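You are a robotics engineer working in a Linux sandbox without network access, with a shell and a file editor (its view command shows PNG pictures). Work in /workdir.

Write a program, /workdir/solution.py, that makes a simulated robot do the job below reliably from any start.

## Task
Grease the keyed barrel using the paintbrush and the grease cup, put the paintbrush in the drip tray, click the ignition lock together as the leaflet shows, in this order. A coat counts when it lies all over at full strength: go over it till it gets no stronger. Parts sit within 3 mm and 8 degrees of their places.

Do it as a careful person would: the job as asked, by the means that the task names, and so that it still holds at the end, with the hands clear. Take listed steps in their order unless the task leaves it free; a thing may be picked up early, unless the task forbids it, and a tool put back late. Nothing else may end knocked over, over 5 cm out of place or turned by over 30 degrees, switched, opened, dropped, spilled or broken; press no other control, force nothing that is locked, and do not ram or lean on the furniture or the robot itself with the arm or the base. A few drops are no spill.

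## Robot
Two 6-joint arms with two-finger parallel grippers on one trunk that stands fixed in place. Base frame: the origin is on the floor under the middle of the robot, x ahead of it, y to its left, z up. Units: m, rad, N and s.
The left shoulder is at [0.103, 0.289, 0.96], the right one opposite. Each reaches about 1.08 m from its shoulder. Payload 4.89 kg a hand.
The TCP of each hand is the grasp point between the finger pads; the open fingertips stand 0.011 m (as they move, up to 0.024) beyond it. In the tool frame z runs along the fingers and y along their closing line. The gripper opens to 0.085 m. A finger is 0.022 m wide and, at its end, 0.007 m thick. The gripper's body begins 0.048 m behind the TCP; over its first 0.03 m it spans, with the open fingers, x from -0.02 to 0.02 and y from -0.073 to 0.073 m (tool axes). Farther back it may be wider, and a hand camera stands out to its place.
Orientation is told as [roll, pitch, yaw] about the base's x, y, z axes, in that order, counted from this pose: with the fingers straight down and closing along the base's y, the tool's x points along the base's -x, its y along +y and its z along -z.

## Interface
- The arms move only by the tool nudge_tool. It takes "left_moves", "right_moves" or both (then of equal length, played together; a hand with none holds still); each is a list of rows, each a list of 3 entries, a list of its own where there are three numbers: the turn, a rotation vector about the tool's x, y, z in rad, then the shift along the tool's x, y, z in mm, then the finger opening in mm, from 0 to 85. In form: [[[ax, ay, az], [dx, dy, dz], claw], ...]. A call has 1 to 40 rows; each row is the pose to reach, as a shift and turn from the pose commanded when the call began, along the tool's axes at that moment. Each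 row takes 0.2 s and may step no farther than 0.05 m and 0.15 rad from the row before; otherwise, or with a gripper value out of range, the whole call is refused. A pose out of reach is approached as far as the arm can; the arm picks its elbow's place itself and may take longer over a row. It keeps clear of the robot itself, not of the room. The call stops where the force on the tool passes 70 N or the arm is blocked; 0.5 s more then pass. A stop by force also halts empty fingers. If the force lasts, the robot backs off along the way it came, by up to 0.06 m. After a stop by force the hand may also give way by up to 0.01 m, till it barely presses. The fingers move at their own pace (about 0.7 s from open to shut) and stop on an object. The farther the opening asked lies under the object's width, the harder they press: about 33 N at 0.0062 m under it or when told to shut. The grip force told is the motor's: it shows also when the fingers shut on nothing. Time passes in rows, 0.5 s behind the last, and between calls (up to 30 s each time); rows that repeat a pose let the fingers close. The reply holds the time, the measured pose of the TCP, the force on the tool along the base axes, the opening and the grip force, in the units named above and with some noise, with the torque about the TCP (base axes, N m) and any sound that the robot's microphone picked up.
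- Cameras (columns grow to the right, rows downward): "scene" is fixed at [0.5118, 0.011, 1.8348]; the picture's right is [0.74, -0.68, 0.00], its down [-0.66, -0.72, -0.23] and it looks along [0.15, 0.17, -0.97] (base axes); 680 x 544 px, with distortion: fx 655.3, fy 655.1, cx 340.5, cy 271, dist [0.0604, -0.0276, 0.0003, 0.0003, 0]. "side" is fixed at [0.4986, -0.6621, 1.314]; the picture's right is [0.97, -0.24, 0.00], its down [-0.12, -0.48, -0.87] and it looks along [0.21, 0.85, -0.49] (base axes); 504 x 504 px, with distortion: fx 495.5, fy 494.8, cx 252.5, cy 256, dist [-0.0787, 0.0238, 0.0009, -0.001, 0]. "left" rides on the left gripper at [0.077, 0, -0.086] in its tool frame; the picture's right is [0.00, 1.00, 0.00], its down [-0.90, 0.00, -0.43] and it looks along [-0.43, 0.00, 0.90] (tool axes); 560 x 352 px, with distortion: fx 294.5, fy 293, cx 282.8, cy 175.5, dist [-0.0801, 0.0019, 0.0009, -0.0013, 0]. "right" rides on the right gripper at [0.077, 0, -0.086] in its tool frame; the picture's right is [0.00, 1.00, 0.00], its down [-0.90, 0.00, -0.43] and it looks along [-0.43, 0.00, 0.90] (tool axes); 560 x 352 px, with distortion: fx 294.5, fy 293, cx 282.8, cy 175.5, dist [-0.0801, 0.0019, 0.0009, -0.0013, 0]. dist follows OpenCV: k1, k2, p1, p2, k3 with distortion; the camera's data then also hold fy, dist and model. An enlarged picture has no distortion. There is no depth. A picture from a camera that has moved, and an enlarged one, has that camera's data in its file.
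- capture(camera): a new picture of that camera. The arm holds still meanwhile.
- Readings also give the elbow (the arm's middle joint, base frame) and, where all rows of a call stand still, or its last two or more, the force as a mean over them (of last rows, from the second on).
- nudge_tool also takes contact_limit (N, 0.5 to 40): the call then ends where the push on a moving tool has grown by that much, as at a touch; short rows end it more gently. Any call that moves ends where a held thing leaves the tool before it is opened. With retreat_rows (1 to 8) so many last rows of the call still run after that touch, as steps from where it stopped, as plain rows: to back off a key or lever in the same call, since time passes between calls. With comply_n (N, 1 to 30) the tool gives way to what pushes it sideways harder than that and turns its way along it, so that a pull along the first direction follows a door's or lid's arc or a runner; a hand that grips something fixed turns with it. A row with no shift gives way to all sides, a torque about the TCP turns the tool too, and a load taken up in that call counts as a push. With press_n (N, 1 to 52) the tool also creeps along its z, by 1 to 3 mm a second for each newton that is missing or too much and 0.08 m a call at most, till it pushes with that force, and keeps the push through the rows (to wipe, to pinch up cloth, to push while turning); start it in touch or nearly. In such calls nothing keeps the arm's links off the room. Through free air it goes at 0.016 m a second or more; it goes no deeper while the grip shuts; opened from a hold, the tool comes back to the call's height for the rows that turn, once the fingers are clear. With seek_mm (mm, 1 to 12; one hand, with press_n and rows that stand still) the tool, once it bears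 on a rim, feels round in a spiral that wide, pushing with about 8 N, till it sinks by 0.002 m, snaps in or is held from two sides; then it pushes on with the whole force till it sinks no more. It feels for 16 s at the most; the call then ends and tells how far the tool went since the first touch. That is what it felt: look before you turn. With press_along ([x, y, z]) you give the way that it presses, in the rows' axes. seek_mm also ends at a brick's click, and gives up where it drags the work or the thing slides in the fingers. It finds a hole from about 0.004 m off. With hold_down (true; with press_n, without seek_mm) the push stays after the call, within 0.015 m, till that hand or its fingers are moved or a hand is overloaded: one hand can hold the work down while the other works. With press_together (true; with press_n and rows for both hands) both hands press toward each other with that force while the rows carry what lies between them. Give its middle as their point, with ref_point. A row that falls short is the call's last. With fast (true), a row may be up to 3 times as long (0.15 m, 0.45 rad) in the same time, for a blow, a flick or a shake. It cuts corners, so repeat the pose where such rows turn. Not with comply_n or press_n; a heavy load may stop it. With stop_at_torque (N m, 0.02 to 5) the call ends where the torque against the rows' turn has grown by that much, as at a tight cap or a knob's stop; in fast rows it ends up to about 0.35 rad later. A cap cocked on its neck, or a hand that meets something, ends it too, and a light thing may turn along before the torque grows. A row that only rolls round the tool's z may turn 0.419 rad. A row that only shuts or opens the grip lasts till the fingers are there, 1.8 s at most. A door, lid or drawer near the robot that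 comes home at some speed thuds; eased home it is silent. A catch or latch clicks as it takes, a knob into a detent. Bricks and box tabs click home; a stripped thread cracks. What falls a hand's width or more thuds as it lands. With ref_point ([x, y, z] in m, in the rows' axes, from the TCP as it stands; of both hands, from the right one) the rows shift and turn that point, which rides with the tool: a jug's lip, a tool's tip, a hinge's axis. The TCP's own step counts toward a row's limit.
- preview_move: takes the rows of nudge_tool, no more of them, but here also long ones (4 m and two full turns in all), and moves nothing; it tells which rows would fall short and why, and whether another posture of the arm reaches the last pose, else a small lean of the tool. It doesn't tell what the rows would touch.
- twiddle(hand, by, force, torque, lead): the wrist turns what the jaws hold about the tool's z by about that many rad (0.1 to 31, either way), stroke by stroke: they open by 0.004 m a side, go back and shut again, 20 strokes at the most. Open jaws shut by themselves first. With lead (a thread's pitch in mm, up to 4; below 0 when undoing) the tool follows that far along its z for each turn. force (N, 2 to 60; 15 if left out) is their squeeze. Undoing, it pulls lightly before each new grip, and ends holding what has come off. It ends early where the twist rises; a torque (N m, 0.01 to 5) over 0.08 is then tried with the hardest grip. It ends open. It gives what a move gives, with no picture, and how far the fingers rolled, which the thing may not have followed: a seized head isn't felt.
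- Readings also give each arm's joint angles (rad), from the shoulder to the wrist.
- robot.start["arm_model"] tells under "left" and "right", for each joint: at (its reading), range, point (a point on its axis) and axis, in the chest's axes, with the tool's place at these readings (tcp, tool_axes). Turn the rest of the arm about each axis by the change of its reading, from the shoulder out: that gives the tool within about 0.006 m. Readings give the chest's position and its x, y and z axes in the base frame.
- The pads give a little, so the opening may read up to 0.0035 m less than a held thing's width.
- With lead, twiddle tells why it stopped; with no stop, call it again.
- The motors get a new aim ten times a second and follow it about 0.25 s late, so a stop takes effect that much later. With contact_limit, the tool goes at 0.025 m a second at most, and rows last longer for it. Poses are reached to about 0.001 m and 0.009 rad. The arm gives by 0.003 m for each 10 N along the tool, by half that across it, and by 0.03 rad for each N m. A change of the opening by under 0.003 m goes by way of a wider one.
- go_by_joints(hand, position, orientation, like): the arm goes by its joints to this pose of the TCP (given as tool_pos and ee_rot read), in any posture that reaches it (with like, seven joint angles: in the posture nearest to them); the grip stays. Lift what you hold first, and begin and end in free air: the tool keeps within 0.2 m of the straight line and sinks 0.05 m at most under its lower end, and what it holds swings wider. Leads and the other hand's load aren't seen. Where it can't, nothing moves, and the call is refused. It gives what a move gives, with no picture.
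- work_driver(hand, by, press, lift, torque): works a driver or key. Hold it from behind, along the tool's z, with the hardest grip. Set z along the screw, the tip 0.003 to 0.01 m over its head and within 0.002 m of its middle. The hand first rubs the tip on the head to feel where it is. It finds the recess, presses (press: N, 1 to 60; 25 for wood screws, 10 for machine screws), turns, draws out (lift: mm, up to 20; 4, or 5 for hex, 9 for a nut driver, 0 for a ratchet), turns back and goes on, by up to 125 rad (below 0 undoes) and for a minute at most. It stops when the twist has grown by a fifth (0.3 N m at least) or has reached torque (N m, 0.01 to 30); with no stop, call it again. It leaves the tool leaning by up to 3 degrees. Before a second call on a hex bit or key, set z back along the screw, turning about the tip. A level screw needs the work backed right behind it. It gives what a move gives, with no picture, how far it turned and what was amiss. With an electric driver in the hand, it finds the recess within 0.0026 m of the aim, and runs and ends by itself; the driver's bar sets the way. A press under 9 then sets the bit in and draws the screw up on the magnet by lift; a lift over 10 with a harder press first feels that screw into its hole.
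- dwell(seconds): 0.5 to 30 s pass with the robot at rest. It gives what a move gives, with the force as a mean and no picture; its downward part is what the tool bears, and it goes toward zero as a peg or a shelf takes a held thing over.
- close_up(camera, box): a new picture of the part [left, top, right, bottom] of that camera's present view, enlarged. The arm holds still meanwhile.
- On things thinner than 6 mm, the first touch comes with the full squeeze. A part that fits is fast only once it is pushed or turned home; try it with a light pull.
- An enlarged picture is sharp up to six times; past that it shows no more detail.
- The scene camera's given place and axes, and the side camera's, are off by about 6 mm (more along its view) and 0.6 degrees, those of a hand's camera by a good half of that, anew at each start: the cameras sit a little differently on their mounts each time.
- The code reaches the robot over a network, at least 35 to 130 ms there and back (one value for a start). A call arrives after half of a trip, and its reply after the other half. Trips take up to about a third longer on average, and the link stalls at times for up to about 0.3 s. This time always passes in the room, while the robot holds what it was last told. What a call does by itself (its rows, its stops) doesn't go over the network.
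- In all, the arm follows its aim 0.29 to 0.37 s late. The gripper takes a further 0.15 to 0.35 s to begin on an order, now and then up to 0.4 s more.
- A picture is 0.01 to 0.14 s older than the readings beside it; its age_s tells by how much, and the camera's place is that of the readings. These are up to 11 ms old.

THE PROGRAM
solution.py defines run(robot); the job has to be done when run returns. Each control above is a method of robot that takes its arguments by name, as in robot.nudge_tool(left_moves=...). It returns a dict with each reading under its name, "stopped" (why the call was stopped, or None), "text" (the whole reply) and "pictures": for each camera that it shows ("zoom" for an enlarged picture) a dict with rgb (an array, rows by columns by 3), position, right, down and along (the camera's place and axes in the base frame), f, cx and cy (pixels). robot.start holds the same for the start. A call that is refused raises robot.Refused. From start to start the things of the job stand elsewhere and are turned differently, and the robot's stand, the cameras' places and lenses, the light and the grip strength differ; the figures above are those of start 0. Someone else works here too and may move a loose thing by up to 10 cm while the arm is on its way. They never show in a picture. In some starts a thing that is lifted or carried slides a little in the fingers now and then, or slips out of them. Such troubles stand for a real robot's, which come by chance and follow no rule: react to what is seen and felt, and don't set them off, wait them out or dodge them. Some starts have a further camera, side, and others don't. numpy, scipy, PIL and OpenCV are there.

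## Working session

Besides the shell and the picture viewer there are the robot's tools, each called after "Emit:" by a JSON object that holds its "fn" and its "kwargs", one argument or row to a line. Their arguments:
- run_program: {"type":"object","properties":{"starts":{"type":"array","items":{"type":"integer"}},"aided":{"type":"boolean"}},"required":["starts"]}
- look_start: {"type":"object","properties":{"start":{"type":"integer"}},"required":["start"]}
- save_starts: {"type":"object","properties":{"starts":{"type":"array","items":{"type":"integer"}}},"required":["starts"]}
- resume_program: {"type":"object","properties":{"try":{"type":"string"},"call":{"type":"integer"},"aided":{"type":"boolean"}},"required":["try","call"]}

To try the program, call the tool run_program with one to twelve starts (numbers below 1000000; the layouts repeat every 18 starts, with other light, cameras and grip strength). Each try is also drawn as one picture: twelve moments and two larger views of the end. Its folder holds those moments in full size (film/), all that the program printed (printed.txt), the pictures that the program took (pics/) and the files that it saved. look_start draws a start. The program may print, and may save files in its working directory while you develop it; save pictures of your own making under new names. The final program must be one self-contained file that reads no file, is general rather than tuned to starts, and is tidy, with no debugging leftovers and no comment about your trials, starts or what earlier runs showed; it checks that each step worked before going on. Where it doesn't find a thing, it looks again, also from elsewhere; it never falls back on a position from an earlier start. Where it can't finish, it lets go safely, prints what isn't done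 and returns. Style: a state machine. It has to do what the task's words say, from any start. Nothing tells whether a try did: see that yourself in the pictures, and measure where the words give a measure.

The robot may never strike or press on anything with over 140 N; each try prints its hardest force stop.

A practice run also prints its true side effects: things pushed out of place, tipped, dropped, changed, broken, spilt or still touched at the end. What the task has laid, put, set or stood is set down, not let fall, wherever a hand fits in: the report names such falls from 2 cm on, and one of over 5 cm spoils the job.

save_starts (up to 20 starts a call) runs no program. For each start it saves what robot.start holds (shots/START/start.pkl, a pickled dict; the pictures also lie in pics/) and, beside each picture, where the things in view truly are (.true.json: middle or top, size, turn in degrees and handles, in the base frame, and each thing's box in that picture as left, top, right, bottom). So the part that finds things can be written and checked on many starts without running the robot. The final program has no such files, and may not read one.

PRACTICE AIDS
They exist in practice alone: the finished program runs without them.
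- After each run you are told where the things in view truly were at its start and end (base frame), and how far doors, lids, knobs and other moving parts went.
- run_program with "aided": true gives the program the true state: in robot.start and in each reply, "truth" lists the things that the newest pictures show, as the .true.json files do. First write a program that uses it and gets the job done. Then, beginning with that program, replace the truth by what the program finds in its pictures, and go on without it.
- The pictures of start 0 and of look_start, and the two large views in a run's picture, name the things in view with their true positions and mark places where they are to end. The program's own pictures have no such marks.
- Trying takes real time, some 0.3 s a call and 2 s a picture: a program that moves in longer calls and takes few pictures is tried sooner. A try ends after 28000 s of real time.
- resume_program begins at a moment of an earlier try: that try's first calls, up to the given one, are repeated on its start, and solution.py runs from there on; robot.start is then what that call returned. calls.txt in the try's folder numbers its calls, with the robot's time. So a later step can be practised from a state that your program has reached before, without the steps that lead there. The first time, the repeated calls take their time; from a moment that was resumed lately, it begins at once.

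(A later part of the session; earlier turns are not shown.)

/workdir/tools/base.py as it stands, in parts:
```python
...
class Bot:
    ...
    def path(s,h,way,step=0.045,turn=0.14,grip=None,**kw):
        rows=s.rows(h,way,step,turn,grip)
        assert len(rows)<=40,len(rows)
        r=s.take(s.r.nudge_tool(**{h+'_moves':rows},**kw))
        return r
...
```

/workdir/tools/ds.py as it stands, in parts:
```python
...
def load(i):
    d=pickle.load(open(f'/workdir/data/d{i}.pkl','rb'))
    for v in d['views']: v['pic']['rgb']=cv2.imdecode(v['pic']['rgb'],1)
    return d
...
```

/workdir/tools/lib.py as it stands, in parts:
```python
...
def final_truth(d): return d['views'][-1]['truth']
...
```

```bash
cd /workdir; cat tools/lib.py tools/ds.py tools/dev.py tools/e6.py tools/collect.py; cat tmp/t3.py tmp/t4.py tmp/t6.py
```

```text
import glob,sys,time
for _f in sorted(glob.glob('/workdir/src/*.py')): exec(compile(open(_f).read(),_f,'exec'))
from ds import *
np.set_printoptions(precision=2,suppress=True,linewidth=170)
def overlay(view,shape,pose,im=None,col=(255,0,0),scale=2,screens=()):
    if im is None: im=cv2.resize(view.rgb.astype(np.uint8),None,fx=scale,fy=scale,interpolation=cv2.INTER_CUBIC)
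    p,a=view.edges(shape,pose,screens)
    for u in (view.project(p)+.5)*scale-.5: cv2.circle(im,(int(u[0]*8),int(u[1]*8)),8,col,-1,cv2.LINE_AA,3)
    return im
def told_mount(d,s):
    st=d['start']; R=Rotation.from_euler('xyz',st[s+'_ee_rot']).as_matrix()@FINGERS_DOWN
    return inverse(frame(1000*np.array(st[s+'_tool_pos']),R))@camera_pose(st['pictures'][s])
def truth0(d): return {t['name']:t for t in d['start']['truth']}
def calib(d,s):
    vs=[v for v in d['views'] if v['cam']==s and v['tag']=='nest']; m0=told_mount(d,s)
    views=[View(v['pic'],v['tool']@m0,215) for v in vs]
    b=1000*np.array(vs[0]['truth']['paintbrush']['centre'])
    g=frame(b+[124,78,-25])
    m,n,q=calibrate(views,m0,g)
    for v in views: v.pose=v.pose@inverse(m0)@m
    return m,n,q,views,m0,b
def groups(shape):
    out=[]
    for kind,ps in (('S',shape.solids),('H',shape.hollows),('M',shape.marks)):
        for k,p in enumerate(ps):
            if isinstance(p,Round):
                for z in sorted({p.low,p.high}): out.append(('c',f'{kind}{k} r{p.radius_at(z):.1f} z{z} at{p.at}',p,z))
                if kind=='S': out.append(('f',f'{kind}{k} flank r{p.radius}',p,None))
            else:
                cs=np.unique(np.array(list(itertools.product(p.x,p.y,p.z)),float),axis=0)
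                for a,b in itertools.combinations(cs,2):
                    if np.count_nonzero(a-b)==1:
                        ax=int(np.nonzero(a-b)[0][0]); out.append(('l',f'{kind}{k} '+' '.join(f"{'xyz'[j]}={a[j]}" for j in range(3) if j!=ax),a,ax))
    return out
def dims(shape,items,reach=1.0):
    """items: (view,pose). regress the displacement of every edge"""
    P,A,O,W=[],[],[],[]
    for v,pose in items:
        p,a,o,w=v.match(shape,pose,reach); P.append(carry(inverse(pose),p)); A.append(a@pose[:3,:3]); O.append(o); W.append(w)
    P,A,O,W=map(np.concatenate,(P,A,O,W))
    for kind,name,p,e in groups(shape):
        if kind in 'cf':
            rad=P[:,:2]-p.at; r=np.linalg.norm(rad,axis=1); ar=np.sum(A[:,:2]*rad,1)/np.maximum(r,1e-6)
            if kind=='c': m=(abs(r-p.radius_at(e))<.01)&(abs(P[:,2]-e)<.01); J=np.c_[ar,A[:,2]]; lab='dr dz'
            else: m=(abs(r-p.radius_at(P[:,2]))<.01)&(P[:,2]>p.low+.05)&(P[:,2]<p.high-.05); J=ar[:,None]; lab='dr'
        else:
            o=[j for j in range(3) if j!=e]; m=np.all(abs(P[:,o]-p[o])<.01,axis=1); J=A[:,o]; lab=' '.join('d'+'xyz'[j] for j in o)
        if m.sum()<30: continue
        x=solve(J[m],O[m],W[m],.3,np.eye(J.shape[1])*.5,np.zeros(J.shape[1])); res=O[m]-J[m]@x
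        print(f'{name:36s} n={m.sum():6d} w={W[m].mean():.2f} {lab}={x} inl={np.sum(W[m]*(abs(res)<.25))/W[m].sum():.2f}')
import os
SH={'switch base':'BASE','contact rotor':'ROTOR','detent ring':'RING','ignition housing':'HOUSING','face cap':'CAP','keyed barrel':'BARREL'}
def mounts(i,d):
    f=f'/workdir/data/cal{i}.pkl'
    if not os.path.exists(f):
        out={}
        for s in('left','right'):
            m,n,q,views,m0,b=calib(d,s); out[s]=(m,n,m0)
        pickle.dump(out,open(f,'wb'))
    return pickle.load(open(f,'rb'))
def hand_views(i,d,tag,dist=210):
    c=mounts(i,d)
    return [View(v['pic'],v['tool']@c[v['cam']][0],dist) for v in d['views'] if v['tag']==tag and v['cam']!='scene']
def final_truth(d): return d['views'][-1]['truth']
def true_pose(t):
    n=t['name']; c=1000*np.array(t['centre']); y=t['yaw']*DEG; h=1000*t['size'][2]
    y+={'switch base':np.pi/2,'ignition housing':np.pi/2,'keyed barrel':np.pi/2}.get(n,0)
    if n=='switch base': c=c+level(y)*7.4
    return frame(c-UP*h/2,spin(y))
def crop(im,view,pt,half,scale=2):
    u=(view.project(pt)*scale).astype(int); h=int(half*scale*view.f/norm(pt-view.eye))
    return cv2.resize(cv2.getRectSubPix(im,(2*h,2*h),(float(u[0]),float(u[1]))),(440,440),interpolation=cv2.INTER_AREA)
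def true_nest(d): return 1000*np.array(final_truth(d)['paintbrush']['centre'])+[124.95,76.9,-25]
def tiles(d): return [View(v['pic'],camera_pose(v['pic']),1100) for v in d['views'] if v['tag']=='tile']
import pickle,cv2,numpy as np
def load(i):
    d=pickle.load(open(f'/workdir/data/d{i}.pkl','rb'))
    for v in d['views']: v['pic']['rgb']=cv2.imdecode(v['pic']['rgb'],1)
    return d
def sheet(path,ims,cols,w=None):
    w=w or ims[0].shape[1]; h=int(w*ims[0].shape[0]/ims[0].shape[1])
    ims=[cv2.resize(np.ascontiguousarray(i),(w,h),interpolation=cv2.INTER_AREA if i.shape[1]>w else cv2.INTER_CUBIC) for i in ims]
    while len(ims)%cols: ims.append(np.zeros_like(ims[0]))
    cv2.imwrite(path,np.vstack([np.hstack(ims[i:i+cols]) for i in range(0,len(ims),cols)])[...,::-1])
import pickle,re
np.set_printoptions(precision=2,suppress=True,linewidth=170)
ARM_MODEL={'left': {'at': [0.35535, -0.02932, 0.0, 1.40708, 1.37794, 1.5708, 0.35517], 'range': [[-2.96706, 2.96706], [-1.65806, 1.95477], [0.0, 0.0], [0.03491, 2.86234], [-1.15192, 4.76475], [-2.96706, 2.96706], [-3.05433, 3.05433]], 'point': [[0.06, 0.42, 0.0], [0.012, 0.2906, 0.0], [0.012, 0.2906, 0.0], [0.0459, 0.4178, 0.4248], [0.4066, 0.2839, 0.5], [0.3624, 0.1648, 0.5], [0.4561, 0.13, 0.4]], 'axis': [[0.0, 0.0, -1.0], [0.348, 0.9375, 0.0], [0.0, 0.0, 0.0], [0.348, 0.9375, 0.0], [-0.348, -0.9375, 0.0], [0.9375, -0.348, 0.0], [0.0001, 0.0001, 1.0]], 'slides': [False, False, False, False, False, False, False], 'tcp': [0.4561, 0.13, 0.2579], 'tool_axes': [[-1.0, 0.0002, 0.0001], [0.0002, 1.0, -0.0001], [-0.0001, -0.0001, -1.0]]}, 'right': {'at': [-0.0384, 0.07732, 0.0, 1.52734, 1.60466, 1.5708, -0.03822], 'range': [[-2.96706, 2.96706], [-1.65806, 1.95477], [0.0, 0.0], [0.03491, 2.86234], [-1.15192, 4.76475], [-2.96706, 2.96706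], [-3.05433, 3.05433]], 'point': [[0.06, -0.42, 0.0], [0.0653, -0.2821, 0.0], [0.0653, -0.2821, 0.0], [0.0931, -0.4143, 0.4237], [0.4846, -0.4293, 0.4105], [0.4894, -0.3024, 0.4105], [0.5894, -0.3063, 0.3105]], 'axis': [[0.0, 0.0, 1.0], [0.0384, 0.9993, 0.0], [0.0, 0.0, 0.0], [0.0384, 0.9993, 0.0], [-0.0384, -0.9993, 0.0], [-0.9993, 0.0384, 0.0], [0.0, -0.0001, -1.0]], 'slides': [False, False, False, False, False, False, False], 'tcp': [0.5894, -0.3063, 0.1684], 'tool_axes': [[-1.0, 0.0002, 0.0], [0.0002, 1.0, -0.0001], [0.0, -0.0001, -1.0]]}}
class DevRig(Rig):
    def __init__(s,robot):
        s.truth={t['name']:t for t in robot.start.get('truth') or []}
        if 'scene' not in (robot.start.get('pictures') or {}):
            P={}
            for c in('left','right','scene'):
                r=robot.capture(camera=c); P.update(r['pictures']); s.truth.update({t['name']:t for t in r.get('truth') or []})
            r=robot.dwell(seconds=.5); st=dict(robot.start); st.update(r); st['pictures']=P
            if 'arm_model' not in st: st['arm_model']=ARM_MODEL
            robot.start=st
        s.loud=False; Rig.__init__(s,robot)
    def call(s,name,**kw):
        r=Rig.call(s,name,**kw)
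        for t in r.get('truth') or []: s.truth[t['name']]=t
        extra=[l for l in r['text'].split('\n') if l and not re.match(r'(left_|right_|chest|time|truth|picture|left joints|right joints)',l)]
        if name!='close_up' and (r['stopped'] or extra): print('   ',name,[e[:60] for e in extra])
        return r
    def say(s,tag,a=None):
        a=a or s.left
        print(f"{tag:14s} t={s.readings['time']:.1f} p={a.pose[:3,3]} F={a.force} M={a.reading('torque')} w={a.opening:.1f} g={float(a.reading('gripper_force')):.0f}")
def true_pose(t):
    n=t['name']; c=1000*np.array(t['centre']); y=t['yaw']*DEG; h=1000*t['size'][2]
    y+={'switch base':np.pi/2,'ignition housing':np.pi/2,'keyed barrel':np.pi/2}.get(n,0)
    if n=='switch base': c=c+level(y)*7.4
    return frame(c-UP*h/2,spin(y))
SH={'switch base':BASE,'contact rotor':ROTOR,'detent ring':RING,'ignition housing':HOUSING,'face cap':CAP,'keyed barrel':BARREL}
def view_from(a,pt,dist,yaw,lean,half):
    hd=a.heading(pt)
    for l in np.arange(lean,70,4):
        T=a.camera.hand_pose(pt,dist,hand_axes(hd+yaw*DEG,l*DEG,bearing(pt-a.shoulder)))
        T=shifted(T,UP*max(0,870-T[2,3]))
        if a.reaches(T): break
    a.travel(T,870); a.play([a.aim]); return a.camera.look(pt,half)
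def cal(rig,a,nest):
    vs=[view_from(a,nest+UP*10,215,y,l,62) for y,l in((-65,0),(0,28),(65,0))]
    m,n,q=calibrate(vs,a.camera.mount,frame(nest)); a.camera.mount=m
    print('cal',a.side,n[:3,3],q,'MOUNT',np.round(difference(m,a.camera.told),5).tolist()); return n

def tr(rig,name,cam=None):
    rig.scene.look(1000*np.array(rig.truth[name]['centre']),80) if cam is None else cam.look(1000*np.array(rig.truth[name]['centre']),60)
    t=rig.truth[name]; return f"{name}: c={t['centre']} yaw={t['yaw']} tilt={t['tilt']} z={t['foot_top_z']}"
def run(robot):
    rig=DevRig(robot); L,R=rig.left,rig.right; out=[]
    N=1000*np.array(rig.truth['paintbrush']['centre'])+[124.95,76.9,-25]
    show=np.array([560,100,950.]); PK=frame([400,-560,1020],hand_axes(-20*DEG))
    R.camera.mount=nudged(R.camera.told,np.array([-0.31325, -0.94156, -1.38891, 0.00036, 0.00141, -0.00101]))
    L.camera.mount=nudged(L.camera.told,np.array([-2.74191, 4.23272, 1.38547, -0.00337, -0.00106, 0.00232])); n=frame([766.24,-17.46,739.71])
    R.move(PK,fast=True)
    top=10
    for name,tipz,w,seat in(('detent ring',2,28,34),('ignition housing',28,25,26),('face cap',2.5,30,58),('keyed barrel',40,6.4,24)):
        sh=SH[name]
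        for again in range(3):
            g=true_pose(rig.truth[name]); c=carry(g,(sh.low+sh.high)/2)
            vs=[view_from(L,c,200,y,0,norm(sh.high-sh.low)*.6) for y in(-50,30)]
            g=true_pose(rig.truth[name]); p,q=fit(sh,g,vs,stiffness(3,.003,.1,1),(2,1.5,1,.8,.6,.6)); print(name,'fit',difference(p,g),q)
            yaw=bearing(p[:3,0])
            if name in('contact rotor','detent ring','face cap'): p=frame(p[:3,3]); yaw=0
            gy=yaw if abs(wrap(yaw))<np.pi/2+.3 or name=='switch base' else yaw+np.pi
            if name!='switch base': p=frame(p[:3,3],spin(gy))
            G=frame(p[:3,3]+UP*(tipz+tip_length(w)),hand_axes(gy)); L.jaw=w+14
            L.travel(shifted(G,UP*40),870); L.play([L.aim])
            L.camera.look(c,60)
            if norm(true_pose(rig.truth[name])[:3,3]-g[:3,3])<1: break
            print('moved')
        L.move(G,step=10); L.settle(G); L.set_jaw(0); rig.say('gripped'); H=inverse(L.pose)@p
        L.travel(frame(show+UP*(H[2,3]-sh.high[2]/2),hand_axes(-30*DEG)),900); L.play([L.aim])
        h=norm(sh.high-sh.low)*.55; R.move(R.camera.hand_pose(show,190,hand_axes(60*DEG,64.5*DEG,60*DEG)),fast=True); R.play([R.aim]*2)
        out.append((name,R.camera.look(show,h),L.pose@H))
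        out.append((name,L.camera.look(carry(L.pose@H,[0,0,sh.high[2]/2]),h*1.2),L.pose@H))
        ax=hand_axes(-30*DEG,55*DEG,240*DEG); L.move(frame(show-ax[:,2]*(H[2,3]-sh.high[2]/2),ax)); L.play([L.aim])
        out.append((name,R.camera.look(show,h),L.pose@H))
        R.move(PK,fast=True)
        goal=frame(np.r_[n[:2,3],N[2]+seat])@inverse(H)
        above=shifted(goal,UP*{'keyed barrel':50}.get(name,24))
        L.travel(above,900); L.settle(above); rig.say('above'); L.camera.look(N+UP*(seat+15),45)
        print('CALLS',name,'bottom z',(L.pose@H)[:3,3]-N)
        rig.loud=True
        L.move(shifted(L.aim,-UP*(above[2,3]-goal[2,3]+10)),step=2,contact_limit=4); rig.say('touch'); print('  bottom',(L.pose@H)[:3,3]-N)
        for f in(8,20):
            L.play([L.aim]*5,press_n=f); rig.say(f'press{f}'); print('  bottom',(L.pose@H)[:3,3]-N)
        L.set_jaw(w+10); rig.loud=False
        L.move(shifted(L.aim,UP*60),step=15); L.camera.look(N+UP*30,45); print('  truth',rig.truth[name])
    pickle.dump([(nm,dict(rgb=v.rgb.astype(np.uint8),f=v.f,cx=v.centre[0],cy=v.centre[1]),v.pose,p) for nm,v,p in out],open('out.pkl','wb'))
import pickle
class Rig:
    def __init__(s,robot):
        s.robot=robot; s.readings=dict(robot.start); s.truth={t['name']:t for t in robot.start['truth']}
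    def call(s,name,**kw):
        r=getattr(s.robot,name)(**kw); s.readings.update(r)
        for t in r.get('truth') or []: s.truth[t['name']]=t
        if r['stopped'] or 'reach' in r['text']: print(name,r['stopped'],[l for l in r['text'].split('\n') if 'reach' in l])
        return r
def campose(p): return frame(1000*np.array(p['position']),np.array([p['right'],p['down'],p['along']]).T)
def run(robot):
    out={}
    try: go(robot,out)
    finally:
        for v in out['views']: v['pic']['rgb']=cv2.imencode('.png',v['pic']['rgb'])[1]
        pickle.dump(out,open('data.pkl','wb'))
def go(robot,out):
    rig=Rig(robot); A={s:Arm(rig,s) for s in('left','right')}; P=robot.start['pictures']
    mount={s:inverse(A[s].pose)@campose(P[s]) for s in A}
    print([(a.shoulder,a.offset,a.span,a.wrist_link,a.hand_length,a.posture(a.pose)) for a in A.values()])
    out.update(start={k:v for k,v in robot.start.items()},views=[])
    def zoom(cam,pt,half,tag):
        p=P[cam]; C=A[cam].pose@mount[cam] if cam in A else campose(p)
        q=carry(inverse(C),pt); x=q[:2]/q[2]; r2=x@x; k=p['dist']; u=np.array([p['cx'],p['cy']])+p['f']*x*(1+k[0]*r2+k[1]*r2*r2)
        H,W=p['rgb'].shape[:2]; hh=half*p['f']/q[2]; hw=hh*W/H
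        box=[int(max(0,u[0]-hw)),int(max(0,u[1]-hh)),int(min(W,u[0]+hw)),int(min(H,u[1]+hh))]
        try: r=rig.call('close_up',camera=cam,box=box)
        except robot.Refused as e: print('refused',tag,box,e); return
        out['views'].append(dict(tag=tag,cam=cam,pic=r['pictures']['zoom'],tool=A[cam].pose if cam in A else None,truth=dict(rig.truth),box=box))
    def view(a,pt,dist,yaw,lean):
        hd=a.heading(pt)
        for l in np.arange(lean,70,4):
            R=hand_axes(hd+yaw*DEG,l*DEG,bearing(pt-a.shoulder)); m=mount[a.side]
            T=frame(pt-R@(m[:3,3]+m[:3,2]*dist),R)
            T=shifted(T,UP*max(0,850-T[2,3]))
            if a.reaches(T): break
        a.travel(T,860); return T
    park={s:frame([400,g*560,1020],hand_axes(g*20*DEG)) for s,g in(('left',1),('right',-1))}
    for s in A: A[s].move(park[s],fast=True)
    r=rig.call('capture',camera='scene'); out['scene']=r['pictures']['scene']
    nest=1000*np.array(rig.truth['paintbrush']['centre'])+[124,78,-15]
    zoom('scene',nest,80,'nest')
    for dx in(-110,80):
        for dy in(-190,40,270): zoom('scene',nest+[dx,dy,0],165,'tile')
    for s in ('right','left'):
        for yaw,lean in((-65,0),(0,28),(65,0)):
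            view(A[s],nest,215,yaw,lean); zoom(s,nest,62,'nest')
        if s=='right':
            b=1000*np.array(rig.truth['paintbrush']['centre'])
            view(A[s],b,300,0,0); zoom(s,b,100,'brush'); 
            t=1000*np.array(rig.truth['drip tray'].get('top') or rig.truth['drip tray']['centre']); view(A[s],t,330,-20,0); zoom(s,t,110,'tray')
            t=1000*np.array(rig.truth['grease cup']['centre']); zoom(s,t,65,'cup')
            A[s].travel(park[s],900,fast=True)
    a=A['left']
    for name,half in (('keyed barrel',40),('ignition housing',40),('detent ring',24),('contact rotor',24),('face cap',24),('switch base',34)):
        for yaw in(-60,30):
            c=1000*np.array(rig.truth[name]['centre'])
            view(a,c,210,yaw,0); zoom('left',c,half,name)
import sys; sys.path.insert(0,'/workdir/tools')
from lib import *
D=[load(i) for i in range(18)]
ims=[]
for name,sh in SH.items():
    if len(sys.argv)>1 and sh not in sys.argv[1:]: continue
    shape=globals()[sh]; items=[]; E=[]
    for i,d in enumerate(D):
        t=final_truth(d)[name]
        if t['tilt']>1: continue
        vs=hand_views(i,d,name); g=true_pose(t)
        p,q=fit(shape,g,vs,stiffness(3,.003,.1),(2,1.5,1,.8,.6,.6)); items+=[(v,p) for v in vs]
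        E.append(np.r_[difference(p,g)*[1,1,1,57,57,57],q])
        if len(E)<=2: ims+=[crop(overlay(v,shape,p),v,carry(p,(shape.low+shape.high)/2),norm(shape.high-shape.low)*.45) for v in vs]
    print(name,len(E),'mean',np.mean(E,0),'sd',np.std(E,0)); dims(shape,items,1.2)
sheet('tmp/a.png',ims,4 if len(ims)<13 else 6,440 if len(ims)<13 else 330)
import sys; sys.path.insert(0,'/workdir/tools')
from lib import *
ims=[];R=[]
for i in range(18):
    d=load(i); n=true_nest(d); vs=tiles(d)
    print(i,vs[0].eye-n, 'side' in d['start']['pictures'],d['start']['pictures']['scene']['rgb'].shape,d['start']['pictures']['left']['rgb'].shape,d['start']['pictures']['left']['f'],told_mount(d,'left')[:3,3])
    o=overhead(vs,n[:2]+[-260,-300],n[:2]+[240,400],750,1.5); ims.append(o.rgb.astype(np.uint8))
    R+=[1000*np.array(final_truth(d)[k]['centre'])-n for k in SH]
print(np.min(R,0),np.max(R,0))
sheet('tmp/a.png',ims[:10],5,400); sheet('tmp/b.png',ims[10:],4,480)
import sys; sys.path.insert(0,'/workdir/tools')
from lib import *
items=[];ims=[];C=[];T=[];B=[]
for i in range(0,18):
    d=load(i); n=mounts(i,d)['left'][1]; tr=final_truth(d); t0=truth0(d)
    vs=hand_views(i,d,'nest')+hand_views(i,d,'brush',300)+hand_views(i,d,'tray',330)+hand_views(i,d,'cup',330)
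    n=frame(true_nest(d))
    items+=[(v,n) for v in vs]
    g=frame(1000*np.array(tr['grease cup']['centre'])-UP*26); cv=hand_views(i,d,'cup',330)+hand_views(i,d,'brush',300)
    c,q=fit(CUP,g,cv,stiffness(2,.001,.001,.1)); C+=[(v,c) for v in cv]
    t=tr['drip tray']; g=frame(np.r_[1000*np.array(t.get('centre') or t['top'])[:2],740],spin((t['yaw']+90)*DEG)); tv=hand_views(i,d,'tray',330)+hand_views(i,d,'nest')
    tt,q=fit(TRAY,g,tv,stiffness(1,.001,.01,.1)); T+=[(v,tt) for v in tv]
    b=frame(1000*np.array(tr['paintbrush']['centre'])+[0,130.5,0],turn([np.pi/2,0,0])); bv=hand_views(i,d,'brush',300); B+=[(v,b) for v in bv]
    if i==0:
        for v in vs[6:9]+vs[4:5]:
            im=overlay(v,STATION,n); overlay(v,CUP,c,im,(0,0,255)); overlay(v,TRAY,tt,im,(0,0,255)); overlay(v,BRUSH,b,im,(0,0,255)); ims.append(im)
sheet('tmp/a.png',ims,2,1000)
if len(sys.argv)>1:
    dims(STATION,items,2); print('cup'); dims(CUP,C,2); print('tray'); dims(TRAY,T,2); print('brush'); dims(BRUSH,B,2)
```

View /workdir/start0/pics/000_scene.png

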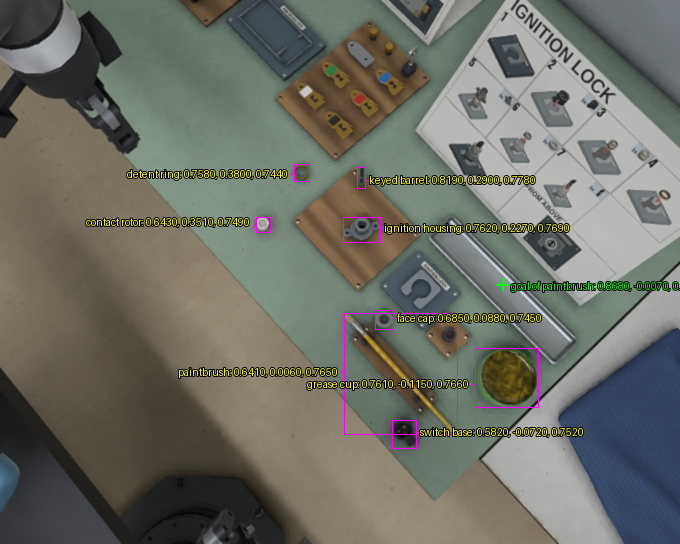

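```bash
cd /workdir; time python3 tmp/t4.py; python3 - <<'E'
import sys; sys.path.insert(0,'/workdir/tools')
from lib import *
d=load(5)
for k,t in final_truth(d).items(): print(t)
E
```

```text
0 [-254.15  -71.9  1094.8 ] True (544, 680, 3) (352, 560, 3) 294.5 [ 76.6   0.  -86.6]
1 [-306.65 -114.3  1074.5 ] True (544, 680, 3) (352, 560, 3) 294.5 [ 77.2  -0.3 -86.4]
2 [-303.05 -228.7  1113.5 ] True (544, 680, 3) (352, 560, 3) 294.5 [ 76.6  -0.2 -86.5]
3 [-321.45  -17.4  1076.  ] True (544, 680, 3) (352, 560, 3) 294.5 [ 77.1   0.  -86.2]
4 [-257.95   -6.9  1028.8 ] True (544, 680, 3) (352, 560, 3) 294.5 [ 77.1   0.  -86.7]
5 [-407.95   23.2  1081.6 ] True (544, 680, 3) (352, 560, 3) 294.5 [ 77.3   0.2 -86.6]
6 [-375.85 -104.6  1184.7 ] True (544, 680, 3) (352, 560, 3) 294.5 [ 76.9   0.3 -86.5]
7 [-320.95  -85.8  1023.9 ] True (544, 680, 3) (352, 560, 3) 294.5 [ 76.6  -0.4 -86.2]
8 [-307.15   92.8   977.4 ] True (544, 680, 3) (352, 560, 3) 294.5 [ 76.7  -0.4 -86.6]
9 [-258.35 -135.7  1060.  ] True (544, 680, 3) (352, 560, 3) 294.5 [ 76.5   0.4 -86.5]
10 [-362.05  139.4  1006.7 ] True (544, 680, 3) (352, 560, 3) 294.5 [ 77.3   0.  -86.6]
11 [-247.55  -32.7  1099.3 ] True (544, 680, 3) (352, 560, 3) 294.5 [ 76.9  -0.4 -86.3]
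12 [-360.25 -140.8  1163.6 ] True (544, 680, 3) (352, 560, 3) 294.5 [ 76.5   0.4 -86.5]
13 [-387.95  103.3   996.2 ] True (544, 680, 3) (352, 560, 3) 294.5 [ 76.8   0.7 -86.6]
14 [-255.65   52.   1094.1 ] True (544, 680, 3) (352, 560, 3) 294.5 [ 76.7   0.1 -86.6]
15 [-288.35  -12.1  1061.8 ] True (544, 680, 3) (352, 560, 3) 294.5 [ 77.3   0.4 -86.5]
16 [-440.45 -121.3  1144.9 ] True (544, 680, 3) (352, 560, 3) 294.5 [ 76.5  -0.2 -86.7]
17 [-295.55 -159.8  1045.6 ] True (544, 680, 3) (352, 560, 3) 294.5 [ 76.5   0.1 -86.4]
[-195.95 -173.9     4.  ] [146.05 341.1   40.  ]
{'name': 'paintbrush', 'centre': [0.641, -0.094, 0.765], 'size': [0.261, 0.011, 0.008], 'yaw': 90.0, 'tilt': 0, 'foot_top_z': [0.761, 0.769]}
{'name': 'keyed barrel', 'centre': [0.756, -0.008, 0.764], 'size': [0.015, 0.024, 0.059], 'yaw': -9.0, 'tilt': 96, 'foot_top_z': [0.754, 0.775]}
{'name': 'grease cup', 'centre': [0.724, -0.212, 0.766], 'size': [0.089, 0.089, 0.052], 'yaw': -95.0, 'tilt': 0, 'foot_top_z': [0.74, 0.792]}
{'name': 'drip tray', 'centre': [0.865, -0.105, 0.747], 'size': [0.3, 0.06, 0.014], 'yaw': -91.0, 'tilt': 0, 'foot_top_z': [0.74, 0.754]}
{'name': 'switch base', 'centre': [0.733, 0.107, 0.76], 'size': [0.032, 0.047, 0.024], 'yaw': 58.0, 'tilt': 0, 'foot_top_z': [0.748, 0.772]}
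{'name': 'contact rotor', 'centre': [0.792, -0.097, 0.751], 'size': [0.022, 0.022, 0.018], 'yaw': -1.0, 'tilt': 90, 'foot_top_z': [0.738, 0.763]}
{'name': 'detent ring', 'centre': [0.596, 0.084, 0.744], 'size': [0.028, 0.028, 0.008], 'yaw': -12.0, 'tilt': 0, 'foot_top_z': [0.74, 0.748]}
{'name': 'ignition housing', 'centre': [0.619, 0.267, 0.761], 'size': [0.064, 0.039, 0.042], 'yaw': -175.0, 'tilt': 0, 'foot_top_z': [0.74, 0.782]}
{'name': 'face cap', 'centre': [0.884, 0.164, 0.745], 'size': [0.03, 0.03, 0.011], 'yaw': 9.0, 'tilt': 0, 'foot_top_z': [0.74, 0.751]}
{'name': 'ignition lock leaflet', 'centre': [1.047, 0.023, 0.873], 'size': [0.42, 0.193, 0.265], 'yaw': -84.0, 'tilt': 0, 'foot_top_z': [0.74, 1.005]}
{'name': 'black lever', 'centre': [0.866, 0.301, 0.759], 'size': [0.058, 0.028, 0.002], 'yaw': -90.0, 'tilt': 0, 'foot_top_z': [0.758, 0.76]}
{'name': 'red lever', 'centre': [0.928, 0.301, 0.759], 'size': [0.058, 0.028, 0.002], 'yaw': -90.0, 'tilt': 0, 'foot_top_z': [0.758, 0.76]}
{'name': 'blue lever', 'centre': [0.99, 0.301, 0.759], 'size': [0.058, 0.028, 0.002], 'yaw': -90.0, 'tilt': 0, 'foot_top_z': [0.758, 0.76]}
{'name': 'white lever', 'centre': [0.866, 0.377, 0.759], 'size': [0.058, 0.028, 0.002], 'yaw': -90.0, 'tilt': 0, 'foot_top_z': [0.758, 0.76]}
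{'name': 'lever key', 'centre': [1.036, 0.293, 0.784], 'size': [0.009, 0.026, 0.073], 'yaw': -90.0, 'tilt': 0, 'foot_top_z': [0.748, 0.821]}
{'name': 'green lever', 'centre': [0.928, 0.377, 0.759], 'size': [0.058, 0.028, 0.002], 'yaw': -90.0, 'tilt': 0, 'foot_top_z': [0.758, 0.76]}
{'name': 'spacer plate', 'centre': [0.988, 0.377, 0.759], 'size': [0.058, 0.024, 0.002], 'yaw': -90.0, 'tilt': 0, 'foot_top_z': [0.758, 0.76]}
{'name': 'blue work t-shirt', 'centre': [0.915, -0.487, 0.748], 'corners': [[1.151, -0.474, 0.747], [0.776, -0.321, 0.758], [0.69, -0.595, 0.751], [0.995, -0.644, 0.741]], 'top_z': 0.771}
real	0m21.813s
user	0m21.531s
sys	0m1.525s
```

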